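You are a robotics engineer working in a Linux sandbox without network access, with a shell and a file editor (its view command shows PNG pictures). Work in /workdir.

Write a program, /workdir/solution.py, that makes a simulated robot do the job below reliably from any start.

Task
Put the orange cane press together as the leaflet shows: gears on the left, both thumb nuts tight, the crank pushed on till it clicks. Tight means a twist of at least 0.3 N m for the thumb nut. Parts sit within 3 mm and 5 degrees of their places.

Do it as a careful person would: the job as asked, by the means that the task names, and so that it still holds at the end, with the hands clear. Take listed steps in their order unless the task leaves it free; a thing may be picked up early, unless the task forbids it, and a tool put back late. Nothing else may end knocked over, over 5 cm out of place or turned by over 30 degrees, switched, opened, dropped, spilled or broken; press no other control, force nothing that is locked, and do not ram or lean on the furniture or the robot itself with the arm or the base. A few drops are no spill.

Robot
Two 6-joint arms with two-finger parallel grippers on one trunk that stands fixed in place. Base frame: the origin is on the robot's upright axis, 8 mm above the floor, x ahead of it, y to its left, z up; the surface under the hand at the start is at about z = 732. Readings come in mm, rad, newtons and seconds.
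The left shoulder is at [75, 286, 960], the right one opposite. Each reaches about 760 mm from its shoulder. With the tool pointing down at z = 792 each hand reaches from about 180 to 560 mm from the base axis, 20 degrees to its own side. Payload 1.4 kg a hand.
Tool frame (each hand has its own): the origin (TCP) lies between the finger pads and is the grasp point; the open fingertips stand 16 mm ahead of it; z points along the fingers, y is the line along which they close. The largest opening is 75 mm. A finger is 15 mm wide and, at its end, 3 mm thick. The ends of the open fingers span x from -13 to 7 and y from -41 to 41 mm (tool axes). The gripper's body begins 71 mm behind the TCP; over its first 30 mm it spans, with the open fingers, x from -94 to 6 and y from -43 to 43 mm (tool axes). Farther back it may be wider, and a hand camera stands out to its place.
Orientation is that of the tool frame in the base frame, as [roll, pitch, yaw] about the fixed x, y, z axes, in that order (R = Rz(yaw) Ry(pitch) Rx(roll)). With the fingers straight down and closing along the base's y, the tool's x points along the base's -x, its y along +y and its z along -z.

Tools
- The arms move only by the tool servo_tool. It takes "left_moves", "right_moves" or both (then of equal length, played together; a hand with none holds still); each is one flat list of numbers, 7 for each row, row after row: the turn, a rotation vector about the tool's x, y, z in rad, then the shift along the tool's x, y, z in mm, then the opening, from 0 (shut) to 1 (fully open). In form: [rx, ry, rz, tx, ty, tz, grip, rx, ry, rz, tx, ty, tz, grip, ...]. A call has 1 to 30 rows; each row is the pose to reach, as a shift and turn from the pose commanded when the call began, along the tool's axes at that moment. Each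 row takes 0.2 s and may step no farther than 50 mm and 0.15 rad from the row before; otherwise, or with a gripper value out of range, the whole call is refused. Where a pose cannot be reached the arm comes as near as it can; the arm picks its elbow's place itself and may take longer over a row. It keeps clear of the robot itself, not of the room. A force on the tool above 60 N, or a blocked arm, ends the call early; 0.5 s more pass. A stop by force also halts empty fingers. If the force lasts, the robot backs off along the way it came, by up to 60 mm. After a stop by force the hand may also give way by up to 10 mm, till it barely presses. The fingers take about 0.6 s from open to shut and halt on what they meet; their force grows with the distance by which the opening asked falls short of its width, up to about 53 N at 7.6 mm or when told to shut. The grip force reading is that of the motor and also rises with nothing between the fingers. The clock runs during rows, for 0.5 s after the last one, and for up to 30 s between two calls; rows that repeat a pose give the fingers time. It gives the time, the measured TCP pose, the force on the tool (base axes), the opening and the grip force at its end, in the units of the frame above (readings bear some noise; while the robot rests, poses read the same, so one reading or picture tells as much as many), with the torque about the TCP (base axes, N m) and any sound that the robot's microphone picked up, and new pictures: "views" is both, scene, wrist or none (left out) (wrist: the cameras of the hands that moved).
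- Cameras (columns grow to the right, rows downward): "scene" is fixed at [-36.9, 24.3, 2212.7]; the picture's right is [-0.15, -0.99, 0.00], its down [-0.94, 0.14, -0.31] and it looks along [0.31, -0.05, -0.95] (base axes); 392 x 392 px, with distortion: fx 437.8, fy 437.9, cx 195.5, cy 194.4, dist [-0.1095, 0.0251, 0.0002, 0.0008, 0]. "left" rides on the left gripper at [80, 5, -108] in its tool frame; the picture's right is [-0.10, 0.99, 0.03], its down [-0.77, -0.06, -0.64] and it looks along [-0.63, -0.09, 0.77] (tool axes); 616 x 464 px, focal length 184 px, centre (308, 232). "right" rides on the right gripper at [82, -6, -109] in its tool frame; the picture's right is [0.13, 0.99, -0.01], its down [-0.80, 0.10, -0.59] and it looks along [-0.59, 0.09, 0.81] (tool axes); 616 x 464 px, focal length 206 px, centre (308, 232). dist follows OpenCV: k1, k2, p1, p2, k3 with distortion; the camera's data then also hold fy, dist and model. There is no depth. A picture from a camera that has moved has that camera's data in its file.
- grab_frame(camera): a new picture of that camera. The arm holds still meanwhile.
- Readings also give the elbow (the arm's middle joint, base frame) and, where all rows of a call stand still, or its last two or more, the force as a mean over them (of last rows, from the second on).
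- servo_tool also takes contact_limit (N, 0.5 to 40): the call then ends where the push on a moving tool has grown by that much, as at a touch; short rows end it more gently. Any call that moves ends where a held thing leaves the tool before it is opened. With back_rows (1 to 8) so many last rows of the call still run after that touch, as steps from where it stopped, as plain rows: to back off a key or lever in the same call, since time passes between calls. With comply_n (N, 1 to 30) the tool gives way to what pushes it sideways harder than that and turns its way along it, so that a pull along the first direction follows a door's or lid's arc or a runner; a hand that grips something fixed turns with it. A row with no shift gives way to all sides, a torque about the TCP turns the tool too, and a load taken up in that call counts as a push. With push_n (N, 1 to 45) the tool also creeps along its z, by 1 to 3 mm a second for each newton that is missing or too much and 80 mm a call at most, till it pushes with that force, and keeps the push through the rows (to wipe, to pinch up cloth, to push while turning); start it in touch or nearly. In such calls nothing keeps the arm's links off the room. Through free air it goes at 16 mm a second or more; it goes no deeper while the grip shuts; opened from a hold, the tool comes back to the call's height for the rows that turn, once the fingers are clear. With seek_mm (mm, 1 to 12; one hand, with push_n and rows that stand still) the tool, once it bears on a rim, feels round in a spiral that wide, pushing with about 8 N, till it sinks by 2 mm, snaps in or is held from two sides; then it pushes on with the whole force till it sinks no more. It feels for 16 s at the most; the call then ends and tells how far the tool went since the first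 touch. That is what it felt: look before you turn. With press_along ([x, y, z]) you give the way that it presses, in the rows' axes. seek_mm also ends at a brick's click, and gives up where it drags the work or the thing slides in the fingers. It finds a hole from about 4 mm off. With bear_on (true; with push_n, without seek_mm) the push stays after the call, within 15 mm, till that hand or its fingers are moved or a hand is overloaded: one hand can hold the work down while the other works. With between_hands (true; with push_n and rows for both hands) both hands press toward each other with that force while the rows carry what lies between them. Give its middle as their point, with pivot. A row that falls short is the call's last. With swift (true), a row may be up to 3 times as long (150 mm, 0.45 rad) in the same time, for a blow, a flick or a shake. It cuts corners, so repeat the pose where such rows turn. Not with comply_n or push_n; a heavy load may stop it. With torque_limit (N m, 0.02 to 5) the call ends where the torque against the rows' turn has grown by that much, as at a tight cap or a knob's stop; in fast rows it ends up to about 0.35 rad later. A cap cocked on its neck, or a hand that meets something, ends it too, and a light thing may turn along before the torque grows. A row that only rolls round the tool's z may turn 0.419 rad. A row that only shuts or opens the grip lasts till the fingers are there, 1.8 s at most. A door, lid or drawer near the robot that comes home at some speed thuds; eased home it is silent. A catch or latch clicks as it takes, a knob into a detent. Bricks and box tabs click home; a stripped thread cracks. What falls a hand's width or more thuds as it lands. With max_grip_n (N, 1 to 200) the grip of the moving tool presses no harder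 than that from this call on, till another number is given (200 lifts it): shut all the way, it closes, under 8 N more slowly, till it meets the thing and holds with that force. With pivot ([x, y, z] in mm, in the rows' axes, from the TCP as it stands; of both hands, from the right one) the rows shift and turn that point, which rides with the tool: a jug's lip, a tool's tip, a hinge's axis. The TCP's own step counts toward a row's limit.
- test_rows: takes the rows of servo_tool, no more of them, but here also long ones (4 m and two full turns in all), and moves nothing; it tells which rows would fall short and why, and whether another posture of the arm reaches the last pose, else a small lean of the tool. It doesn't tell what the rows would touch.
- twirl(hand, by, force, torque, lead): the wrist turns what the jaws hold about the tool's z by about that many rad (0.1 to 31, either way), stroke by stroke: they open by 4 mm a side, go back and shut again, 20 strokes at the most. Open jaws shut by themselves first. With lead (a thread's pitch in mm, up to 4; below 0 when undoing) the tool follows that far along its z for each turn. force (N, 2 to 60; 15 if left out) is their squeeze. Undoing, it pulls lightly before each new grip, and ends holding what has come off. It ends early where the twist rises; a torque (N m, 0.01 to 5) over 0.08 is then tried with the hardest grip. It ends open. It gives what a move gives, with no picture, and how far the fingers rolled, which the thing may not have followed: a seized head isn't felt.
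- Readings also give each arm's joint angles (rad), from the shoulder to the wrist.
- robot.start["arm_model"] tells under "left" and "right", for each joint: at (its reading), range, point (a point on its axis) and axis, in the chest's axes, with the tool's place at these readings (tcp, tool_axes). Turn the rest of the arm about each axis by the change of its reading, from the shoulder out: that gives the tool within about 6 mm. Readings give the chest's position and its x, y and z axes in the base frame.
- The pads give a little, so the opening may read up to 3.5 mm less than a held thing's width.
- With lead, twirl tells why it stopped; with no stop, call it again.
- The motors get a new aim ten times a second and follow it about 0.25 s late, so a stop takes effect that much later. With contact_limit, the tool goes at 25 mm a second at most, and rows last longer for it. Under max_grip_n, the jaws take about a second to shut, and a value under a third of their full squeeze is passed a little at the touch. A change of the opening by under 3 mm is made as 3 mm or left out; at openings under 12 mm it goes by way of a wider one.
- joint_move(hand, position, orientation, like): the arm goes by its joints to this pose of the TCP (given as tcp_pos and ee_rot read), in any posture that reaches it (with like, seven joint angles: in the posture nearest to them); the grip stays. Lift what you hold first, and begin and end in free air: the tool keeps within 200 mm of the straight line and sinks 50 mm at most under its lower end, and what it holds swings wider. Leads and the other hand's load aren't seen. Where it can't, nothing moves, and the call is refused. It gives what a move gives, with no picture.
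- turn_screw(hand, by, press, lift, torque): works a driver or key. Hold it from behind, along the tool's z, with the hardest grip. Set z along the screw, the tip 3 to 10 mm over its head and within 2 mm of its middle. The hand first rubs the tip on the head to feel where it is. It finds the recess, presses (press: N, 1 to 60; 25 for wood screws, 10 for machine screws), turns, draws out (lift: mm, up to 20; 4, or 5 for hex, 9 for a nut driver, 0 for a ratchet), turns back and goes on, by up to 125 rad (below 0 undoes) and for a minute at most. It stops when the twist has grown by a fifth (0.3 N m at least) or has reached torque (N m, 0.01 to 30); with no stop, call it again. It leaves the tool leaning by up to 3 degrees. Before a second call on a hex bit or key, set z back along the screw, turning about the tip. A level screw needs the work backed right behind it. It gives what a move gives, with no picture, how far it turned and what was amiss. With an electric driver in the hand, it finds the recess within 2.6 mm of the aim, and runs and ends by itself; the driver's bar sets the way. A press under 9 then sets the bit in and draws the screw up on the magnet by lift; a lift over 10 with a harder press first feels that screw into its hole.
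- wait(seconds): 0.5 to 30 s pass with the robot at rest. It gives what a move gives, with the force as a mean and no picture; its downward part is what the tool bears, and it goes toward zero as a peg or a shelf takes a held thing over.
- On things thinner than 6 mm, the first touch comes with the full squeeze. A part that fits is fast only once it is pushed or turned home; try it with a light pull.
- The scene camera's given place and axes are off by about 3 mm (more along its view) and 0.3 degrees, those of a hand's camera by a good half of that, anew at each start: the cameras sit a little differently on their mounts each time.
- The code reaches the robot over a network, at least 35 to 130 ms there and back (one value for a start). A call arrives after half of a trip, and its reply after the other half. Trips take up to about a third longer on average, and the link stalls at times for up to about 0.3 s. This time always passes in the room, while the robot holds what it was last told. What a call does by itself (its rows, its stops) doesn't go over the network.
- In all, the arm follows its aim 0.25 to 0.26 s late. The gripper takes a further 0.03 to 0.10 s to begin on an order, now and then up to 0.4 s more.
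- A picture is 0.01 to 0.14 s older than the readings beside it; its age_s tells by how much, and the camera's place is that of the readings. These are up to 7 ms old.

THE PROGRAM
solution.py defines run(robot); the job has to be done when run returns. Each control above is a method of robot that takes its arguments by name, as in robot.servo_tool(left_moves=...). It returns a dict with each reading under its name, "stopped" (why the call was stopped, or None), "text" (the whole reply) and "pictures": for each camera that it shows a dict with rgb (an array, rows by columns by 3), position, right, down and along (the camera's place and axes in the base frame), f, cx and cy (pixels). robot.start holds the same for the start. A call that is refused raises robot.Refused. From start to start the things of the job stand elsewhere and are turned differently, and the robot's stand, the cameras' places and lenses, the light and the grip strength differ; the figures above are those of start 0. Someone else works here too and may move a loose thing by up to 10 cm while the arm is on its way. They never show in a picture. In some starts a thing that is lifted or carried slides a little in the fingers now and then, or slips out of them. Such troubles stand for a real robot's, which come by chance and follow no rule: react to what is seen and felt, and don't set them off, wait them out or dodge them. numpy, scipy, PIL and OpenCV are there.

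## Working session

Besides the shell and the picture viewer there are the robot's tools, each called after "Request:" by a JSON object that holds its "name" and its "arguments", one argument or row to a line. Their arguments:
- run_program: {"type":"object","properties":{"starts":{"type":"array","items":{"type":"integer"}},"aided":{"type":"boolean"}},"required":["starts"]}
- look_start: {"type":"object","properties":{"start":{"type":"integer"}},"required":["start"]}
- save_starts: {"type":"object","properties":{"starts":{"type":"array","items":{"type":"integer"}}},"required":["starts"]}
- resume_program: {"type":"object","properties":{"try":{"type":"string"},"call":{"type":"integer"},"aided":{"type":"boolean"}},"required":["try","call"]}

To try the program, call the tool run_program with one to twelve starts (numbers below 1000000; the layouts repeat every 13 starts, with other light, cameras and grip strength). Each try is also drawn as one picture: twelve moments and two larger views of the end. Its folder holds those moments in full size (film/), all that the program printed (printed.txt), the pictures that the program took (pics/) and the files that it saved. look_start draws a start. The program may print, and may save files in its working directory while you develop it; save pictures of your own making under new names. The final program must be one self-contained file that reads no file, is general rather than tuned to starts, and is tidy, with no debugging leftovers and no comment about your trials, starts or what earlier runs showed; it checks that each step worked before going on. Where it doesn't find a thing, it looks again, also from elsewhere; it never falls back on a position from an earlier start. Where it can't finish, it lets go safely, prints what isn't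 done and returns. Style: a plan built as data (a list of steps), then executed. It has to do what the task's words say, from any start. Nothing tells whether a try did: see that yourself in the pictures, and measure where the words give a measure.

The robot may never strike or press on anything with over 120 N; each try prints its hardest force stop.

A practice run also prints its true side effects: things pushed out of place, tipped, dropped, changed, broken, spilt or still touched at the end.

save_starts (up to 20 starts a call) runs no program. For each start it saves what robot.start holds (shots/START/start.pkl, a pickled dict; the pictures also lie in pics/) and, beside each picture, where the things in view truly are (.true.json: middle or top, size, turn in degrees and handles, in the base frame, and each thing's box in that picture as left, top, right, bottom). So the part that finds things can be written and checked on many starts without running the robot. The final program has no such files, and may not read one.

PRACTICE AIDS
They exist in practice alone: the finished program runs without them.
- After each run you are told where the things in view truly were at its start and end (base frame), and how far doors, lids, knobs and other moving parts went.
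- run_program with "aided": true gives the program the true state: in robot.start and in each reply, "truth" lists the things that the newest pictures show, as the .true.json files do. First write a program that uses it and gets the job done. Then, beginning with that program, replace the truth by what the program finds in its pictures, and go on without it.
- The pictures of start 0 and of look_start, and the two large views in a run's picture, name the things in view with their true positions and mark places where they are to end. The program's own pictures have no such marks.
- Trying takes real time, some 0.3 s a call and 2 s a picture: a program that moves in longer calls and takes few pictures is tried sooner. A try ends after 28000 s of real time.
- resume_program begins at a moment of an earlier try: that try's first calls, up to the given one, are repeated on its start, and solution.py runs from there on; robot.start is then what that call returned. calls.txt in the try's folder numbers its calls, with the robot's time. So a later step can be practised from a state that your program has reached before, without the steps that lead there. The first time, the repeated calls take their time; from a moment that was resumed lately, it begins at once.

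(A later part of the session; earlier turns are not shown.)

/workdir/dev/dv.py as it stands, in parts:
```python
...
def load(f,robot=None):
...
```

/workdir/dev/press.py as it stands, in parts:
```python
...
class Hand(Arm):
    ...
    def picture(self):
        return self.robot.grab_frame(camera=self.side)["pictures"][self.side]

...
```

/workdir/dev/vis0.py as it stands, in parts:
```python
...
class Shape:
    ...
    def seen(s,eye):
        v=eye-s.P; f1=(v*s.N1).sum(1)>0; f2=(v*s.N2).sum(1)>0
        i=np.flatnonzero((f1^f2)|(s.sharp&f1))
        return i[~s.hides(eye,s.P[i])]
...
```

View /workdir/runs/049_start232/film.png

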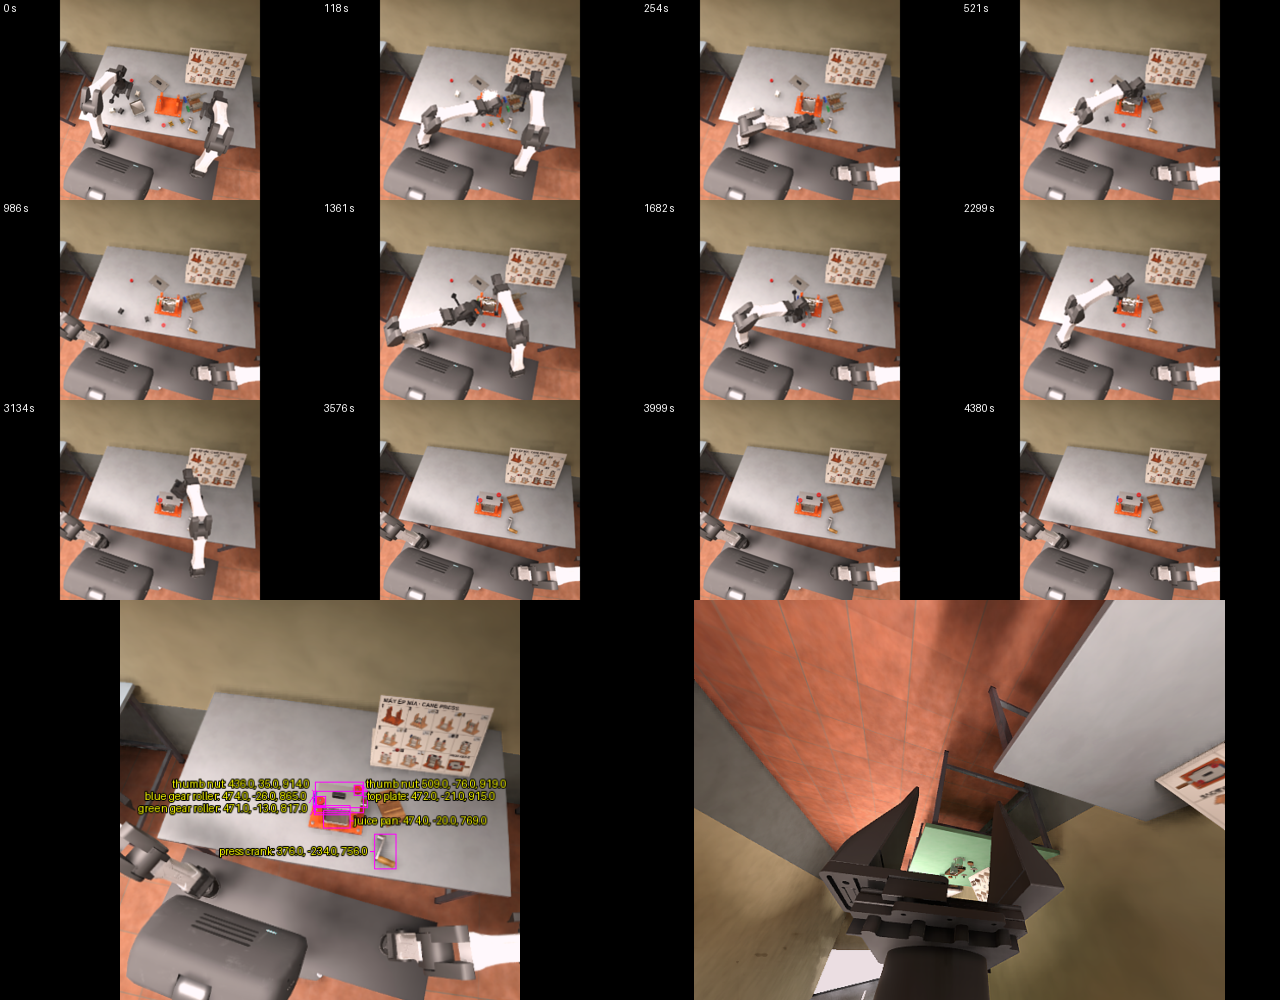

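```bash
cd /workdir/dev; grep "check_seat\|^\[.*\(green\|right brass\)" ../runs/049_start232/log.txt | cut -c1-170; sed -n '/^\[162\]/,/^\[216\]/p' ../runs/049_start232/log.txt | cut -c1-170; sed -n '/^\[273\]/,/^\[318\]/p' ../runs/049_start232/log.txt | cut -c1-170; cat > tr.py <<'E'
"changes of the truth of the named things"
from dv import *
d=glob.glob('/workdir/runs/'+sys.argv[1].replace('_','_start'))[0]; a,b=int(sys.argv[2]),int(sys.argv[3]); L,A=pickle.load(open(d+'/L.pkl','rb')); seen=[]
for n,name,k,o in L:
    for x in o.get('truth') or ():
        if name=='grab_frame' and any(s in x['name'] for s in sys.argv[4:]):
            v=np.r_[x['centre'],x['yaw']/3,x['tilt']/2]
            if not any(m==x['name'] and np.abs(v-u).max()<1.1 for m,u in seen):
                seen.append((x['name'],v))
                if a<=n<=b: print(n,x['name'],x['centre'],x['yaw'],x['tilt'])
E
python3 tr.py 049_232 140 330 brass green white
```

```text
  [77-85] check_seat off [ 1.1  0.6 -0.2  1.3  0.7 -1.5] truth [474.0, -20.0, 769.0] 97.0 0
  [149-152] check_seat off [ 0.1 -0.7 -1.  -2.9 -0.2 -0.5] truth [465.0, 38.0, 802.0] 96.0 0
[152] right brass bearing t=352 cpu=59
[162] right brass bearing t=376 cpu=64
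[178] right brass bearing t=417 cpu=69
  [178-181] check_seat off [ 0.   1.5  0.7  2.1 -0.6 -0.3] truth [480.0, -79.0, 802.0] 96.0 180
[181] green gear roller t=428 cpu=71
[190] green gear roller t=449 cpu=78
[209] green gear roller t=495 cpu=84
  [209-216] check_seat off [ 4.7 -0.5  3.  -0.9 -1.7  3.1] truth [476.0, -12.0, 817.0] -9.0 87
  [242-245] check_seat off [-0.2  1.7  2.9 -1.7 -0.4  0. ] truth [466.0, 39.0, 838.0] -83.0 1
  [642-654] check_seat off [ 3.7 -0.6  2.4  0.3  0.7 -0.5] truth [480.0, -80.0, 846.0] 97.0 1
  [784-793] check_seat off [ 1.2  0.4  1.5 -3.7 -1.6  1. ] truth [475.0, -25.0, 865.0] -155.0 87
  [976-979] check_seat off [ 1.4 -0.3  1.  -1.3  0.  -0.1] truth [466.0, 39.0, 879.0] -83.0 0
  [1020-1035] check_seat off [ 1.1 -0.6  6.  -2.2  0.7  0.5] truth [480.0, -79.0, 885.0] 97.0 2
  [1063-1066] check_seat off [ 0.8  0.3  0.9 -2.4 -0.1  0.5] truth [473.0, -21.0, 915.0] -83.0 3
[162] right brass bearing t=376 cpu=64
  [163] track 66 68 fr 72 moved [0.6 0.2 1.4 1.  0.1 0.1] true [469.9 -20.3 742.9] tilt 91.0/90
  [165-165] weigh 1.89 +-0.24 F[-1.  0. -1.]
  [168] track 46 54 46 56 45 54 fr 66 67 moved [-0.6  0.   0.3  0.3 -0.8 -0.2] true [472.1 -21.3 745.2] tilt 1.3/178
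  [171] track 36 57 39 51 37 52 fr 66 65 moved [ 0.4  0.2  0.2  0.1 -1.1  0. ] true [472.  -21.5 744.9] tilt 0.6/179
  [171-173] settle 1.0 [-0.9  0.1 -2.4  0.  -0.6  0. ] F[ 0. -0. -2.]
  depth 3.0 [-1.  -0.2  0.3]
  depth 10.3 [-0.1 -0.2 -0.9]
  [175-176] feel True off [-0.5  0.  -0.1  0.   0.   0. ] F[ 1.  1. -1.]
  left 31.8
[178] right brass bearing t=417 cpu=69
  [181] tried 0.46 frame 0.64 moved [ 0.   1.4  0.7  2.1 -0.6 -0.3] true [472.6 -22.1 743.3]
  [181-181] locate 0.46
  [178-181] check_seat off [ 0.   1.5  0.7  2.1 -0.6 -0.3] truth [480.0, -79.0, 802.0] 96.0 180
[181] green gear roller t=428 cpu=71
  [181-181] best_grip right at [ 529. -228.  780.] turn 0 tilt 13
  [183] confirm 0.57 frame -1.00 moved [ 0.6 -1.3 -0.2 -0.  -0.  -0.1] true [471.  -23.4 743.4]
  [185-186] settle 0.6 [ 0.9  0.5  0.9 -0.  -0.6  0.1] F[-0.  0. -0.]
  [186-188] settle 0.6 [-0.9 -0.4 -0.8 -0.3  0.1 -0. ] F[ 0.  0. -0.]
  [188-189] grip 0 -> 44.2
[190] green gear roller t=449 cpu=78
  [191] track 49 40 39 fr -100 moved [ 0.6  0.8 -1.1  0.6  0.2  0.1] true [470.7 -25.2 743.4] tilt 2.8/91
  [193-193] weigh 8.57 +-0.26 F[ 0.  1. -5.]
  [196] track 46 58 47 57 46 58 fr 67 62 moved [-0.6  0.   0.1 -0.2 -0.2 -0.7] true [472.3 -21.1 745. ] tilt 55.0/87
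  [199] track 47 56 47 58 46 60 fr 65 61 moved [-0.2  0.1  0.1 -0.  -0.1  0.1] true [471.9 -21.  744.3] tilt 60.4/90
  [199-202] settle 0.9 [-0.3  1.3  3.5  0.6 -0.3  0.3] F[-1. -1. -7.]
  depth 10.8 [ 0.5 -1.8 -5.8]
  [203-204] feel True off [-0.2 -1.  -1.5 -0.4  0.2 -0.1] F[-1.  0. -6.]
  left 27.8
  [206] track 36 61 39 62 39 63 fr 65 59 moved [ 0.1 -0.   0.  -0.  -0.1  0.2] true [471.4 -21.4 744.4] tilt 59.8/90
  [206-206] settle 0.8 [ 0.4 -0.5 -0.7 -0.1  0.1  0.8] F[-1.  0. -6.]
  [206-207] feel True off [ 2.1  2.7  5.4  0.5 -1.2 -0.1] F[-1. -2. -4.]
  left 6.5
[209] green gear roller t=495 cpu=84
  [212] tried 0.60 frame 0.68 moved [ 3.   0.8  5.2 -3.2 -0.7  2.8] true [474.3 -21.  743.2]
  [212-212] locate 0.60
  [216] tried 0.63 frame 0.70 moved [ 4.7 -0.5  3.  -0.9 -1.7  3.1] true [472.5 -19.9 745.1]
  [216-216] locate 0.63
  [209-216] check_seat off [ 4.7 -0.5  3.  -0.9 -1.7  3.1] truth [476.0, -12.0, 817.0] -9.0 87
[216] left white bearing t=522 cpu=88
[273] right white bearing t=664 cpu=100
  [274] track 51 53 52 fr 68 moved [-0.3  0.6  0.7 -1.  -0.3  0.1] true [470.4 -20.2 743.2] tilt 1.4/1
  [276-276] weigh 0.52 +-0.23 F[-2. -2. -1.]
  [279] track 59 63 60 64 fr 65 75 moved [-1.3 -0.1  1.2  0.2 -0.5 -0. ] true [472.  -22.2 744.1] tilt 0.2/1
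  [282] track 64 65 65 68 fr 65 73 moved [-0.3  0.1  0.1  0.   0.1  0.3] true [471.9 -21.9 744. ] tilt 1.1/0
  [282-284] settle 1.0 [-0.9 -0.4 -1.5  0.1  0.4  0.1] F[-1.  0. -1.]
  depth 8.5 [-0.8 -0.2 -0.5]
  [285-286] feel True off [-1.   1.2  5.3 -0.   0.2  0.2] F[-1.  0.  6.]
  left 13.2
[288] right white bearing t=700 cpu=103
  [291] tried 0.70 frame 0.64 moved [ 0.1 -1.4  6.3 -1.8 -1.5 -0.2] true [472.7 -21.3 744.3]
  [291-291] locate 0.70
  [295] tried 0.70 frame 0.55 moved [ 0.2 -0.5  6.7 -1.3 -1.4  0.2] true [472.6 -22.1 743.9]
  [295-295] locate 0.70
  [299] tried 0.61 frame 0.72 moved [ 0.6 -1.3  1.  -1.5 -1.6 -0.1] true [472.2 -21.4 742.6]
  [299-299] locate 0.61
  [303] tried 0.64 frame -1.00 moved [ 0.1 -0.7 -0.1 -1.6 -1.6  0.3] true [472.7 -22.  743.7]
  [303-303] locate 0.64
  [309-311] settle 0.5 [ 0.7 -0.1  0.9  0.6 -0.   0.1] F[ 0. -0. -0.]
  [311-316] settle 1.1 [-0.6 -0.2 -1.5  0.3  0.6 -0.2] F[ 1.  0. -1.]
  [316-317] grip 0 -> 25.3
right white bearing: the white bearing did not sit right
[318] right white bearing t=796 cpu=111
152 brass bearing [465.0, 38.0, 802.0] 96.0 0
163 brass bearing [321.0, -102.0, 821.0] 33.0 90
167 brass bearing [477.0, -83.0, 939.0] 96.0 178
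170 brass bearing [479.0, -81.0, 915.0] 96.0 179
181 brass bearing [480.0, -79.0, 802.0] 96.0 180
191 green gear roller [510.0, -231.0, 821.0] -165.0 91
195 green gear roller [464.0, -17.0, 925.0] 6.0 87
198 green gear roller [473.0, -13.0, 932.0] 7.0 90
205 green gear roller [471.0, -14.0, 842.0] 7.0 89
212 green gear roller [476.0, -12.0, 817.0] -9.0 87
226 white bearing [484.0, 244.0, 826.0] -91.0 0
230 white bearing [464.0, 37.0, 960.0] -83.0 1
233 white bearing [463.0, 38.0, 922.0] -83.0 0
245 white bearing [466.0, 39.0, 838.0] -83.0 1
255 white bearing [305.0, 391.0, 826.0] -151.0 1
259 white bearing [333.0, -120.0, 808.0] 180.0 1
267 white bearing [338.0, -119.0, 768.0] -180.0 0
274 white bearing [337.0, -130.0, 825.0] -179.0 1
278 white bearing [479.0, -81.0, 957.0] 96.0 1
281 white bearing [478.0, -81.0, 923.0] 96.0 0
291 white bearing [480.0, -80.0, 850.0] 97.0 2
319 brass bearing [479.0, -80.0, 803.0] 97.0 177
319 white bearing [480.0, -81.0, 963.0] 97.0 2
323 white bearing [479.0, -79.0, 955.0] 96.0 1
326 white bearing [478.0, -80.0, 921.0] 96.0 1
```

```bash
cd /workdir/dev; sed -n '/^\[85\]/,/^\[162\]/p' ../runs/049_start232/log.txt | cut -c1-250 | grep -v "depth\|left [0-9]"; python3 tr.py 049_232 0 165 brass; sed -n 640,674p press.py; grep -n "^def bearing_shape" -A16 press.py; grep -n "^BRASS" press.py
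```

```text
[85] left brass bearing t=193 cpu=42
  [85-85] best_grip right at [341. -73. 747.] turn -0 tilt 35
  [87] confirm 0.53 frame 0.65 moved [0. 0. 0. 0. 0. 0.] true [470.9 -20.4 743.4]
  [87] tried 0.60 frame 0.65 moved [ 0.2  0.1 -0.2  0.  -0.  -0.2] true [471.4 -21.2 743.7]
left brass bearing: the brass bearing is not where it was
[87] left brass bearing t=198 cpu=46
  [87-87] best_grip left at [341. -72. 769.] turn -0 tilt 20
  [91] confirm 0.63 frame 0.60 moved [-0.6 -0.8  0.4 -0.   0.  -0.9] true [471.7 -20.4 743.3]
  [93-95] settle 0.8 [ 1.2 -0.6 -1.8 -0.2 -0.8 -0.4] F[ 1. -2. -1.]
  [95-97] settle 0.5 [-1.   0.1 -0.5 -0.5  0.8 -0.3] F[ 0.  1. -0.]
  [97-98] grip 0 -> 25.6
[99] left brass bearing t=230 cpu=47
  [100] track 60 60 fr -100 moved [-0.6 -0.2  1.5 -0.5  1.2  0. ] true [471.2 -19.5 742.1] tilt 178.7/0
  [102-102] weigh 1.61 +-0.28 F[-1.  0. -1.]
  [103] track 56 55 fr 61 moved [ 0.1 -0.2 -0.  -0.   0.1 -0.1] true [471.8 -19.9 743.1] tilt 116.1/63
  [103-104] feel True off [-0.9  1.3 -1.   0.3  0.2  0.2] F[-2.  2. -1.]
  [104-104] settle 0.5 [-0.9  1.3  2.1  0.3  0.2  0.2] F[-2.  2. -1.]
  [104-105] feel True off [-0.8 -0.1  1.2 -0.1 -0.2  0. ] F[ 0. -0.  1.]
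[107] left brass bearing t=254 cpu=50
  [107-107] best_grip right at [ 388. -148.  747.] turn 0 tilt 35
  [111] confirm 0.59 frame 0.68 moved [-0.2  2.1  0.1  0.   0.   1.9] true [470.8 -22.3 743.2]
  [113-113] settle 0.7 [ 0.8  0.2  2.7  0.3 -0.2 -0.1] F[-1. -1.  1.]
  [113-115] settle 0.8 [ 0.9 -0.3  1.1 -0.  -0.1 -0.2] F[ 0. -0.  0.]
  [115-116] grip 0 -> 25.6
[117] left brass bearing t=282 cpu=51
  [118] track 54 66 fr 70 moved [-4.8 -1.6 -1.7 -9.1 13.3 -0.2] true [472.6 -19.8 745.6] tilt 17.3/1
  [120-120] weigh 1.22 +-0.43 F[-1. -1. -2.]
  [123] track 28 66 61 61 fr 63 65 moved [  3.    0.7   3.3   0.3 -15.6   2.4] true [472.9 -20.8 744.7] tilt 14.2/15
  [126] track 46 57 48 59 50 59 fr 65 63 moved [-0.3 -0.1 -0.2 -0.   0.6 -0.5] true [473.1 -20.4 744.4] tilt 2.0/2
  [126-133] settle 0.6 [ 0.6  0.3 -1.1 -0.1  0.2 -0.1] F[ 0.  0. -1.]
  [135] track 57 59 59 60 fr 64 62 moved [ 0.  -0.2 -0.3 -0.1  0.2 -0.6] true [473.2 -20.8 744.6] tilt 0.6/2
  [135-135] settle 0.6 [ 0.4  0.2 -1.9 -0.2  0.4 -0.6] F[ 0.  0. -1.]
  [140] track 48 54 48 55 47 54 fr 67 62 moved [-0.3 -0.2  0.3 -0.   0.2 -0.3] true [473.3 -20.8 744.1] tilt 1.3/2
  [140-144] settle 0.9 [-0.3  0.4 -0.9 -0.   0.1  0.1] F[ 1.  2. -1.]
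  [146-147] feel True off [-0.3  0.9 -0.1  0.2 -0.1 -0. ] F[-0. -0. -0.]
[149] left brass bearing t=344 cpu=57
  [152] tried 0.52 frame 0.65 moved [ 0.1 -0.7 -1.  -2.9 -0.2 -0.5] true [472.3 -19.8 745.1]
  [152-152] locate 0.52
  [149-152] check_seat off [ 0.1 -0.7 -1.  -2.9 -0.2 -0.5] truth [465.0, 38.0, 802.0] 96.0 0
[152] right brass bearing t=352 cpu=59
  [152-152] best_grip right at [314. -91. 767.] turn 0 tilt 30
  [154] confirm 0.42 frame 0.76 moved [0. 0. 0. 0. 0. 0.] true [464.7  -6.2 743.5]
  [154] tried 0.42 frame 0.76 moved [-4.1 14.3  0.1  0.   0.   2.9] true [470.1 -20.2 743.4]
  [156-159] settle 0.4 [-0.6  0.7 -0.6  0.2 -0.6 -0.1] F[ 0. -0. -1.]
  [159-160] settle 0.6 [ 0.5  0.   0.7 -0.3 -0.9 -0.2] F[ 1.  0. -0.]
  [160-161] grip 0 -> 25.8
[162] right brass bearing t=376 cpu=64
7 brass bearing [387.0, -149.0, 755.0] 133.0 0
7 brass bearing [341.0, -75.0, 755.0] -46.0 0
100 brass bearing [334.0, -81.0, 810.0] -46.0 0
103 brass bearing [315.0, -92.0, 802.0] 29.0 63
111 brass bearing [313.0, -88.0, 764.0] 33.0 90
118 brass bearing [371.0, -161.0, 809.0] 134.0 1
122 brass bearing [462.0, 35.0, 942.0] 97.0 15
125 brass bearing [462.0, 35.0, 909.0] 94.0 2
134 brass bearing [467.0, 38.0, 912.0] 95.0 2
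139 brass bearing [464.0, 36.0, 907.0] 95.0 2
152 brass bearing [465.0, 38.0, 802.0] 96.0 0
163 brass bearing [321.0, -102.0, 821.0] 33.0 90
class Kind:
    """`bulk` is the shape to keep clear of and `period` the range of turns on the table that look different.

    `rests` are the usual ways to lie there and `falls` the others. Let go within `tip` of one, the thing drops into it.
    It can be gripped as if it were turned by any of the `turns`: being round, or since the fingers square it up.
    """
    name: str
    shape: Shape
    grips: list = ()
    bulk: Shape = None
    period: float = math.pi
    rests: tuple = (np.eye(4),)
    falls: tuple = ()
    tip: float = 0.0
    turns: tuple = (0,)
    turn_cost: float = 12.0
    scaled: bool = True
    weight: float = 0.2
    balance: tuple = (0, 0, 10)

    def __post_init__(self):
        self.bulk = self.bulk or self.shape


def bearing_kind(name, colour, weight, height, cradle_up, cradle_down):
    middle = np.array([0, 0, height / 2])
    holds = (grips(middle, ALONG_Y, 25, ALL_ROUND, 0.3, (10, 0, max(height / 2 - 10.5, 2.5)))
             + grips(middle, ALONG_Y, 25, ALL_ROUND, 0.0, (5, 0, max(height / 2 - 16, 0.5)))
             + grips(middle, ALONG_X, 40, ALL_ROUND, 2.0, (0, 0, max(height / 2 - 14, 1.5))))
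    falls = [shift(z=12.5) @ turn("x", side * math.pi / 2) @ shift(*-middle) for side in (1, -1)]
    falls += [shift(z=20) @ turn("y", side * math.pi / 2) @ shift(*-middle) for side in (1, -1)]
    falls += [shift(z=height) @ turn("y", math.pi)] * (cradle_up != cradle_down)
    return Kind(name, bearing_shape(colour, height, cradle_up, cradle_down), holds, dark_shape(6, box(20, 12.5, (0, height))),
                falls=tuple(falls), tip=0.5 * math.atan2(25, height), turns=np.arange(-28, 29, 14) * DEG, weight=weight)

321:def bearing_shape(colour, height, cradle_up, cradle_down):
322-    solids = []
323-    cradle = [(0, 6.5), (3.4, 5.4), (5.9, 3.0), (8.4, 0), (14, 0)]
324-    for side in (-1, 1):
325-        solids += [box((side * 14, side * 20), (y * 8.6, y * 12.5), (0, height)) for y in (-1, 1)]
326-        for piece in zip(cradle, cradle[1:]):
327-            outline = [(side * x, z) for x, depth in piece for z in (cradle_down * depth, height - cradle_up * depth)]
328-            solids.append(prism(outline, "y", (-12.5, 12.5)))
329-    return Shape([(colour, solid) for solid in solids], 1.5)
330-
331-
332-def roller_solids(colour, end, at=(0, 0)):
333-    return [("fluted", lathe([(-44, 19), (-41, 22), (41, 22), (44, 19)], "y", at, 20)),
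334-            ("steel", lathe([(-end, 5), (1 - end, 6), (87.5, 6)], "y", at, 16)),
335-            (colour, lathe([(74.5, 23.5), (86.5, 23.5)], "y", at, 20))]
336-
337-
300:BRASS_HEIGHT, WHITE_HEIGHT, BLACK_HEIGHT = 22, 46.2, 33.8
713:BRASS = bearing_kind("brass bearing", "yellow", 1.0, BRASS_HEIGHT, 1, 0)
```

```bash
cd /workdir; cat src/p6_world.py
```

```text
# ------------------------------------------------------------------------------------ the world

UNSEEN, LIKELY, FAIR, SURE = -1.0, 0.36, 0.4, 0.55
CELL = 4
AREA_X, AREA_Y = np.meshgrid(np.arange(120, 1040, CELL), np.arange(-700, 700, CELL), indexing="ij")
TABLE_MIDDLE = dark_shape(50, box((260, 760), 480, (-1, 0)))


def overall(ratings):
    return np.mean([rating for rating in ratings if rating > UNSEEN] or UNSEEN)


def depth_in(region):
    """How far each cell lies inside the region."""
    return CELL * cv2.distanceTransform(region.astype(np.uint8), cv2.DIST_L2, 5)


def around(T, radius):
    return np.hypot(AREA_X - T[0, 3], AREA_Y - T[1, 3]) < radius


def cell(points):
    """Column and row of points in the maps of the table."""
    return (points[..., 1::-1] - (AREA_Y[0, 0], AREA_X[0, 0])) / CELL


def stencil(points):
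    """A filter that answers where the plan of these points is filled and its surroundings are not."""
    half = int(np.abs(points[:, :2]).max() / CELL) + 7
    cells = np.round(points[:, 1::-1] / CELL).astype(np.int32) + half
    filled = np.zeros((2 * half + 1,) * 2)
    filled[cells[:, 1], cells[:, 0]] = 1
    around = np.abs(depth_in(1 - cv2.fillConvexPoly(0 * filled, cv2.convexHull(cells), 1)) - 14) < 7
    return filled / filled.sum() - 0.8 * around / around.sum()


class World:
    """All that is known of the table, the things on it and the arms."""

    def __init__(self, belief, arms, scene_picture):
        self.belief, self.arms = belief, arms
        self.table = Table(belief)
        self.size = belief.add([1.0], spread(0.04))
        self.scene_camera = belief.add(camera_pose(scene_picture), twist_spread((2.5, 2.5, 5), 0.3 * DEG))
        self.things, self.frame = [], None
        self.table_top, self.trust = np.ones(AREA_X.shape, np.uint8), np.ones(AREA_X.shape)

    @property
    def scale(self):
        return self.size.value[0]

    def sized(self, T, power=1):
        """A pose of the design at the size of this press."""
        return scaling(self.scale**power) @ T @ scaling(self.scale**-power)

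    def resize(self, kind):
        return scaling(self.scale if kind.scaled else 1)

    def body(self, thing):
        return thing.pose() @ self.resize(thing.kind)

    def scene_view(self, picture):
        stances = [(arm, arm.q, arm.width) for arm in self.arms]

        def blockers():
            return [(SHELF, np.eye(4), 5)] + [(shape, T, 10) for arm, q, width in stances for shape, T in arm.bodies(q, width)]

        return self.coloured(View(picture, lambda: self.scene_camera.value, [self.scene_camera], blockers))

    def hand_view(self, arm, picture):
        return self.coloured(arm.view(picture))

    def coloured(self, view):
        view.learn_colours(view.cover([(TABLE_MIDDLE, self.table.pose())]) & self.open_pixels(view))
        return view

    def open_pixels(self, view):
        """The pixels that neither the robot nor a known thing fills."""
        bodies = [body[:2] for body in view.blockers()] + [(thing.kind.bulk, self.body(thing)) for thing in self.things]
        return 1 - cv2.dilate(view.cover(bodies), np.ones((3, 3)))

    def blockers(self, view, subject):
        """What may hide the subject, as (shape, pose in the camera, margin)."""
        things = [(thing.kind.shape, self.body(thing), 0.3) for thing in self.things if thing is not subject]
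        return [(shape, inv(view.pose()) @ T, margin) for shape, T, margin in view.blockers() + things]

    def observe(self, view, thing, least=LIKELY):
        """Fits a thing to a view and gives the fit's rating. Learns from the fit if it is at least that good."""
        def in_camera():
            return inv(view.pose()) @ thing.pose()

        shape, C, resize, bodies = thing.kind.shape, in_camera(), scaling(self.scale), self.blockers(view, thing)
        outline = Outline(view, shape, C @ resize, bodies, 250)
        if outline.share(C @ resize) < 0.12:
            return UNSEEN
        slope = self.belief.slope(lambda: np.r_[untwist(inv(C) @ in_camera()), math.log(self.scale)],
                                  view.unknowns + thing.unknowns() + [self.size])
        prior = slope @ self.belief.covariance @ slope.T + spread([0.1 + 0.15 / outline.pixels_per_mm] * 3,
                                                                  [0.15 / shape.radius] * 3, 0.3 / shape.radius / outline.pixels_per_mm)
        rough = search(lambda v, mm: outline.rate(C @ twist(v) @ resize, blur_for(mm * outline.pixels_per_mm)),
                       prior[:6, :6], shape.radius)
        edges = Outline(view, shape, C @ twist(rough) @ resize, bodies, 900).edges * np.array([self.scale] * 2 + [1] * 3)[:, None]
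        if len(edges) < 12:
            return UNSEEN
        change, posterior = fit_edges(view, edges, C, np.r_[rough, 0], prior)
        fitted = C @ twist(change[:6]) @ scaling(self.scale * (1 + change[6]))
        outline = Outline(view, shape, fitted, bodies, 400)
        if change @ inv(prior) @ change > 60 or not outline.share(fitted):
            return 0.0
        rating = outline.verdict(fitted)
        if rating >= least:
            self.belief.learn(slope, prior, change, posterior)
        return rating

    def slid(self, views, thing, slack):
        """The twist of a thing, within about the slack, that suits all the views together."""
        outlines, poses = [], [inv(view.pose()) @ thing.pose() for view in views]
        for view, C in zip(views, poses):
            outlines.append(Outline(view, thing.kind.shape, C @ scaling(self.scale), self.blockers(view, thing), 200))

        def rate(twists, mm):
            return sum(outline.rate(C @ twist(twists) @ scaling(self.scale), blur_for(mm * outline.pixels_per_mm))
                       for outline, C in zip(outlines, poses))

        return twist(search(rate, slack, thing.kind.shape.radius, 500))

    def best_fit(self, views, thing, allow, always=0):
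        """Fits a thing after allowing for multiples of some error; a larger one has to pay by a better rating.

        Those over `always` are tried only in doubt. Tells whether any fit was good.
        """
        start, best, found = self.belief.state(), -np.inf, None
        for multiple, price in ((0, 0.0), (8, 0.035), (18, 0.07)):
            if multiple <= always or UNSEEN < best < SURE:
                self.belief.restore(start)
                allow(multiple)
                ratings = [self.observe(view, thing, FAIR) for view in views]
                if overall(ratings) - price > best:
                    best, found = overall(ratings) - price, self.belief.state() if max(ratings) >= FAIR else None
        self.belief.restore(found or start)
        return found is not None

    def track(self, views, thing, slack):
        """Fits a thing that may have slid."""
        def allow(multiple):
            if multiple:
                thing.place.value = thing.place.value @ self.slid(views, thing, multiple**2 * slack)
            self.belief.loosen(thing.place, (9 if multiple else 1) * slack)

        return self.best_fit(views, thing, allow, 8)

    def take_bearings(self, view, arm):
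        """Learns where an arm is from how its camera sees the frame."""
        self.best_fit([view], self.frame, lambda multiple: self.belief.loosen(arm.offsets, spread([0.06 * DEG * multiple] * 6)))

    def top_view(self, views, masks, colour, height):
        """How much the views agree that the colour is there, for each cell at a height over the table."""
        cells = np.dstack([AREA_X, AREA_Y, np.full(AREA_X.shape, height)])
        total, count = 0.0, 0.3
        for view, mask in zip(views, masks):
            points = apply(inv(view.pose()) @ self.table.pose(), cells)
            uv = view.project(points)
            seen = sample(mask, uv) * (points[..., 2] > 50)
            total += seen * (1 - view.colour("table", uv) if colour == "other" else 1 + view.colour(colour, uv)) / 2
            count += seen
        return total / count

    def find_table_top(self, views):
        """The table top is its large patches of grey with the gaps closed; the leaflet hides a far corner."""
        grey = self.top_view(views, [self.open_pixels(view) for view in views], "table", 0) > 0.45
        grey = cv2.morphologyEx(grey.astype(np.uint8), cv2.MORPH_OPEN, np.ones((7, 7)))
        _, patches = cv2.connectedComponents(grey)
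        sizes = grey * np.bincount(patches.ravel())[patches]
        near = patches[(depth_in(sizes < sizes.max()) < 160) & (sizes > (100 / CELL)**2)]
        grey = np.isin(patches, near).astype(np.uint8)
        hull = cv2.fillConvexPoly(0 * grey, cv2.convexHull(cv2.findNonZero(grey)), 1)
        far = AREA_X > origin(self.frame.pose())[0]
        self.table_top = hull & (~far | (depth_in(depth_in(1 - grey) < 150) > 160))
        self.discover(views, LEAFLET, (depth_in(1 - self.table_top) > 40) & far)

    def likely_places(self, views, masks, kind, region, rests):
        """(merit, pose) pairs at which the plan of a thing matches the top views, best first."""
        found = []
        for rest in map(self.sized, rests):
            shape, T = kind.shape, rest @ self.resize(kind)
            points, _, colours = shape.faces
            layers = [("other", shape.skin)] + [(name, points[colours == name]) for name in np.setdiff1d(colours, PLAIN)]
            layers = [(name, apply(T, points)[apply(T, points)[:, 2] < 60]) for name, points in layers]
            tops = [self.top_view(views, masks, name, points[:, 2].mean()) for name, points in layers]
            for yaw in np.arange(0, max(kind.period, 0.1), 15 * DEG) - kind.period / 2:
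                merit = region * np.mean([cv2.filter2D(top, -1, stencil(apply(turn("z", yaw), points)))
                                          for top, (_, points) in zip(tops, layers)], 0)
                for _ in range(3):
                    i = np.unravel_index(merit.argmax(), merit.shape)
                    found.append((merit[i], shift(AREA_X[i], AREA_Y[i]) @ turn("z", yaw) @ rest))
                    merit[around(shift(AREA_X[i], AREA_Y[i]), 30)] = 0
        found.sort(key=lambda pair: -pair[0])
        return [pair for pair in found[:24] if pair[0] > max(0.6 * found[0][0], 0.05)]

    def rater(self, views, masks, kind, T):
        """A function that rates twists of the pose T, about the table's axes, in all views."""
        shape, resize, seen = kind.shape, self.resize(kind), []
        for view, mask in zip(views, masks):
            to_camera = inv(view.pose()) @ self.table.pose()
            middle = apply(to_camera @ T, [shape.centre])
            if middle[0, 2] > 50 and (shape.radius > 150 or view.contains(view.project(middle))[0]):
                outline = Outline(view, shape, to_camera @ T @ resize, (), 100, mask)
                seen.append((outline, to_camera @ shift(*origin(T)), min(1, 2 * outline.pixels_per_mm)))
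        rest = shift(*-origin(T)) @ T @ resize
        whole = 0.3 + sum(weight * (0.25 + 0.75 * outline.share(C @ rest)) for outline, C, weight in seen)

        def rate(twists, mm):
            return sum((weight * outline.rate(C @ twist(twists) @ rest, blur_for(mm * outline.pixels_per_mm))
                        for outline, C, weight in seen), np.zeros(len(twists))) / whole

        return rate

    def best_place(self, views, kind, region, rests):
        """The rating and the pose of what looks most like a thing of this kind that isn't known yet."""
        masks = [self.open_pixels(view) for view in views]
        slack = 3 + 0.04 * kind.shape.radius
        best, place = -1, None
        for merit, T in self.likely_places(views, masks, kind, region, rests):
            T = displaced(T, search(self.rater(views, masks, kind, T), spread(slack, slack, 0, 0, 0, 0.1), kind.shape.radius, 60))
            rating = merit / 2 + self.rater(views, masks, kind, T)(np.zeros((1, 6)), 0)[0]
            if rating > best:
                best, place = rating, T
        return best, place

    def discover(self, views, kind, region, rests=None):
        rating, place = self.best_place(views, kind, region, rests or kind.rests)
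        if rating <= 0.2:
            return None
        self.things.append(Thing(kind, self.table, self.belief.add(place, self.lying(place))))
        return self.things[-1]

    def locate(self, views, thing, places, covariance):
        """Fits a thing to the views at each of these places and keeps the best one; the first is favoured."""
        def tried(place, least=np.inf):
            self.belief.reset(thing.place, place, covariance(place))
            return overall([self.observe(view, thing, least) for view in views])

        ratings = [tried(place) + 0.06 * (k == 0) for k, place in enumerate(places)]
        return tried(places[np.argmax(ratings) if max(ratings) >= LIKELY else 0], LIKELY)

    def confirm(self, view, thing):
        """Looks for a thing at its place and, if in doubt, around it. Gives the rating of the better find."""
        kind, old = thing.kind, thing.place.value
        self.belief.loosen(thing.place, self.lying(old, 3, 0.08))
        rating = UNSEEN if thing.has_fallen else self.observe(view, thing, SURE)
        if rating >= SURE:
            return rating
        self.things.remove(thing)
        places = [self.best_place([view], kind, around(old, 130), [rest])[1] for rest in kind.rests + kind.falls]
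        self.things.append(thing)
        return self.locate([view], thing, [old] + [place for place in places if place is not None], self.lying)

    def loose_things(self):
        return [thing for thing in self.things if thing.kind.grips and thing.carrier is self.table]

    def forget(self, thing):
        self.things.remove(thing)
        self.belief.remove(thing.place)

    def hand_over(self, thing, carrier, place, covariance):
        thing.carrier = carrier
        self.belief.reset(thing.place, place, covariance)

    def find(self, kind):
        return [thing for thing in self.things if thing.kind is kind]

    def find_rest(self, views):
        """The rollers hide most of their rest, so it is looked for beside each of them."""
        masks = [self.open_pixels(view) for view in views]
        places = [roller.place.value @ shift(side * REST_SPACING, 0, -roller.place.value[2, 3])
                  for roller in self.find(GREEN) + self.find(BLUE) for side in (-1, 1)]
        if places:
            place = max(places, key=lambda T: self.rater(views, masks, REST, T)(np.zeros((1, 6)), 8)[0])
            self.things.append(Thing(REST, self.table, self.belief.add(place, self.lying(place))))

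    @staticmethod
    def lying(T, mm=5.0, rad=0.12):
        """Covariance of a thing that lies on the table at about the pose T."""
        return twist_spread((mm, mm, mm * (0.04 + 0.006 * T[2, 3])), (rad / 40, rad / 40, rad), inv(T) @ shift(*origin(T)))
```

```bash
cd /workdir/dev; sed -n '1,/left brass/p' ../runs/049_start234/log.txt | cut -c1-150 | grep -v "depth\|left [0-9]\|locate\|settle\|weigh"; python3 tr.py 049_234 0 1500 pan; cat ../runs/049_start234/log.txt | tail -1
```

```text
  /workdir/runs/049_start234
  [8-29] survey scale 0.963 [ 455. -163.  723.] thumb[ 289 -108] thumb[ 344 -138] top p[640 -33] green[ 483 -433] blue [ 558 -442] juice[ 313 -437] bl
[29] juice pan t=54 cpu=23
  [29-29] best_grip right at [ 313. -437.  723.] turn -0 tilt 0
  [31] confirm 0.62 frame -1.00 moved [-2.2 -2.5 -0.1  0.   0.1  0.4] true [ 463.7 -151.8  730.6]
  [39-40] grip 0 -> 2.2
[41] juice pan t=101 cpu=30
  [42] track 66 66 fr -100 moved [ 0.5 -2.2  0.3 -1.4 -0.1 -0.3] true [ 464.6 -149.3  729.3] tilt 1.2/0
  [47] track 57 0 60 67 fr 54 63 moved [-0.7 -1.3 -3.   0.8  2.2  0.9] true [ 456.7 -155.1  727.7] tilt 27.3/29
  [50] track 58 66 58 66 fr 51 62 moved [0.  0.  0.4 0.1 0.  0. ] true [ 456.4 -156.1  728.3] tilt 29.3/31
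  [52-53] feel True off [-4.1  0.4 -3.   0.1  0.6  0.5] F[ 0. -0.  0.]
  [55] track 59 62 57 60 fr 53 62 moved [ 0.3  0.4 -0.6  0.3  0.2  0.5] true [ 455.6 -155.5  730.6] tilt 28.8/30
   [59] !! stopped in row 5 (right hand): the held thing left the tool; the commanded pose is now the measured one
  [58-61] feel False off [ 0.3  0.6 29.3  0.5 -0.7  0.6] F[0. 0. 1.]
  [63] track 16 6 14 27 17 24 fr 50 59 moved [0. 0. 0. 0. 0. 0.] true [ 498.8 -155.7  665.3] tilt 30.5/4
  [63-64] feel True off [ 2.9  1.3  2.1  0.5 -0.6  0. ] F[-1. -1.  1.]
  [66] track 7 5 15 12 19 31 fr 49 57 moved [0. 0. 0. 0. 0. 0.] true [ 495.7 -157.7  692.6] tilt 30.5/4
  [69-70] feel True off [-2.4 -2.7 -2.5 -0.4 -0.  -0.2] F[-0.  1.  0.]
[87] juice pan t=174 cpu=38
  [90] tried 0.39 frame 0.63 moved [-2.   0.5  2.7  2.7 -5.2  0.4] true [ 483.1 -154.1  732.6]
  [94] tried 0.48 frame 0.56 moved [ 1.3 -1.6  5.1 -2.5  1.3 -1.6] true [ 478.3 -152.9  716.1]
  [99] tried 0.41 frame 0.58 moved [ 2.3 -2.9  4.7 -0.6 -0.4 -0.5] true [ 477.8 -151.2  723.5]
  [104] tried 0.48 frame 0.58 moved [ 1.3 -0.8  0.8 -1.1  1.2 -0.5] true [ 478.4 -153.5  713.5]
  [113-114] grip 0 -> 0.0
  [114-115] grip 20 -> 20.0
juice pan: the fingers missed the juice pan
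[116] juice pan t=271 cpu=48
  [118] tried 0.42 frame 0.61 moved [-2.4  2.2  0.1 -5.1 -3.5 -0.9] true [ 482.9 -157.5  735.3]
  [121] tried 0.48 frame 0.61 moved [ 6.5 -0.2  5.6 -3.1  4.1 -1.6] true [ 472.5 -154.2  708.8]
  [124] tried 0.39 frame 0.66 moved [-1.2 -0.3  2.2  0.5  2.   2.8] true [ 480.8 -153.7  733.1]
  [128] tried 0.42 frame 0.56 moved [ 1.3 -1.   6.9 -0.3  1.7  0.2] true [ 478.3 -153.   728.4]
  [136-137] grip 0 -> 0.0
  [137-138] grip 20 -> 20.0
juice pan: the fingers missed the juice pan
  [139-161] survey scale 0.957 [ 452. -165.  730.] thumb[ 287 -109] thumb[ 343 -140] top p[637 -37] green[ 478 -434] blue [ 553 -442] black[479 -26] b
[161] juice pan t=399 cpu=66
  [163] tried 0.41 frame 0.61 moved [ 3.2  0.4  3.1 -3.   2.2 -1.8] true [ 476.1 -155.   704.2]
  [166] tried 0.39 frame 0.72 moved [-1.9 -1.9  1.5  3.5 -3.8  0.7] true [ 482.8 -151.6  733.9]
  [170] tried 0.43 frame 0.61 moved [1.4 0.9 3.1 0.  5.8 1. ] true [ 477.3 -154.8  732.3]
  [174] tried 0.42 frame 0.67 moved [ 5.4 -0.6  1.8 -0.3  5.5 -0.3] true [ 473.3 -153.2  705.6]
  [180-181] grip 0 -> 0.0
  [181-182] grip 20 -> 20.0
juice pan: the fingers missed the juice pan
[183] juice pan t=480 cpu=77
  [185] tried 0.39 frame 0.59 moved [-1.7  1.1 -0.4 -0.5 -1.9 -1.8] true [ 482.  -155.3  735.7]
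  [190] tried 0.45 frame 0.60 moved [ 2.5 -0.6  5.8 -3.6  0.4 -2.4] true [ 477.3 -154.1  715.6]
  [194] tried 0.37 frame 0.60 moved [ 0.2  1.5 -4.   4.   0.1  1.1] true [ 479.6 -154.8  711.3]
  [198] tried 0.31 frame 0.57 moved [0. 0. 0. 0. 0. 0.] true [ 479.9 -154.1  735.3]
  [208-209] grip 0 -> 0.0
  [209-210] grip 20 -> 20.0
juice pan: the fingers missed the juice pan
[211] juice pan t=572 cpu=88
  [213] tried 0.37 frame 0.72 moved [-2.4 -1.9  2.1  3.3 -2.8  0.7] true [ 483.1 -151.7  733.2]
  [217] tried 0.52 frame 0.62 moved [ 2.3 -0.3  3.1 -0.3  6.8  0.2] true [ 476.1 -153.7  711.3]
  [221] tried 0.38 frame 0.60 moved [ 3.1 -0.8  7.5  0.5  2.9  2.1] true [ 476.3 -153.   727.8]
  [225] tried 0.39 frame 0.62 moved [ 0.6 -1.6 -0.2 -1.9  2.2 -0.3] true [ 478.9 -152.9  714.5]
  [234-235] grip 0 -> 0.0
  [235-236] grip 20 -> 20.0
juice pan: the fingers missed the juice pan
  [237-257] survey scale 0.957 [ 451. -165.  730.] thumb[ 287 -109] thumb[ 342 -140] top p[637 -38] green[ 477 -434] blue [ 552 -443] black[479 -26] b
[257] juice pan t=699 cpu=106
  [260] tried 0.43 frame 0.60 moved [ 1.4  1.1  4.  -1.6  6.2 -2.5] true [ 477.1 -155.3  731.4]
  [264] tried 0.42 frame 0.64 moved [ 2.1  2.6 -0.4 -3.4  3.7 -1.8] true [ 476.7 -157.3  700.8]
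  [268] tried 0.40 frame 0.56 moved [ 0.5  0.7  4.4  1.1 -2.4 -0.6] true [ 479.9 -154.5  731. ]
  [272] tried 0.50 frame 0.61 moved [ 3.6  3.3  5.3 -1.   0.4 -0.5] true [ 476.  -157.4  716. ]
  [257-272] check_seat off [ 3.6  3.3 19.3 -1.   0.4 -0.5] truth [480.0, -154.0, 759.0] -92.0 4
[272] left brass bearing t=762 cpu=116
9 juice pan [320.0, -429.0, 743.0] 139.0 0
42 juice pan [320.0, -428.0, 802.0] 139.0 0
46 juice pan [441.0, -154.0, 917.0] -90.0 29
49 juice pan [437.0, -156.0, 906.0] -92.0 31
54 juice pan [435.0, -154.0, 830.0] -91.0 30
62 juice pan [480.0, -154.0, 759.0] -92.0 4
END 1190 2610.5 286 MB 433
```

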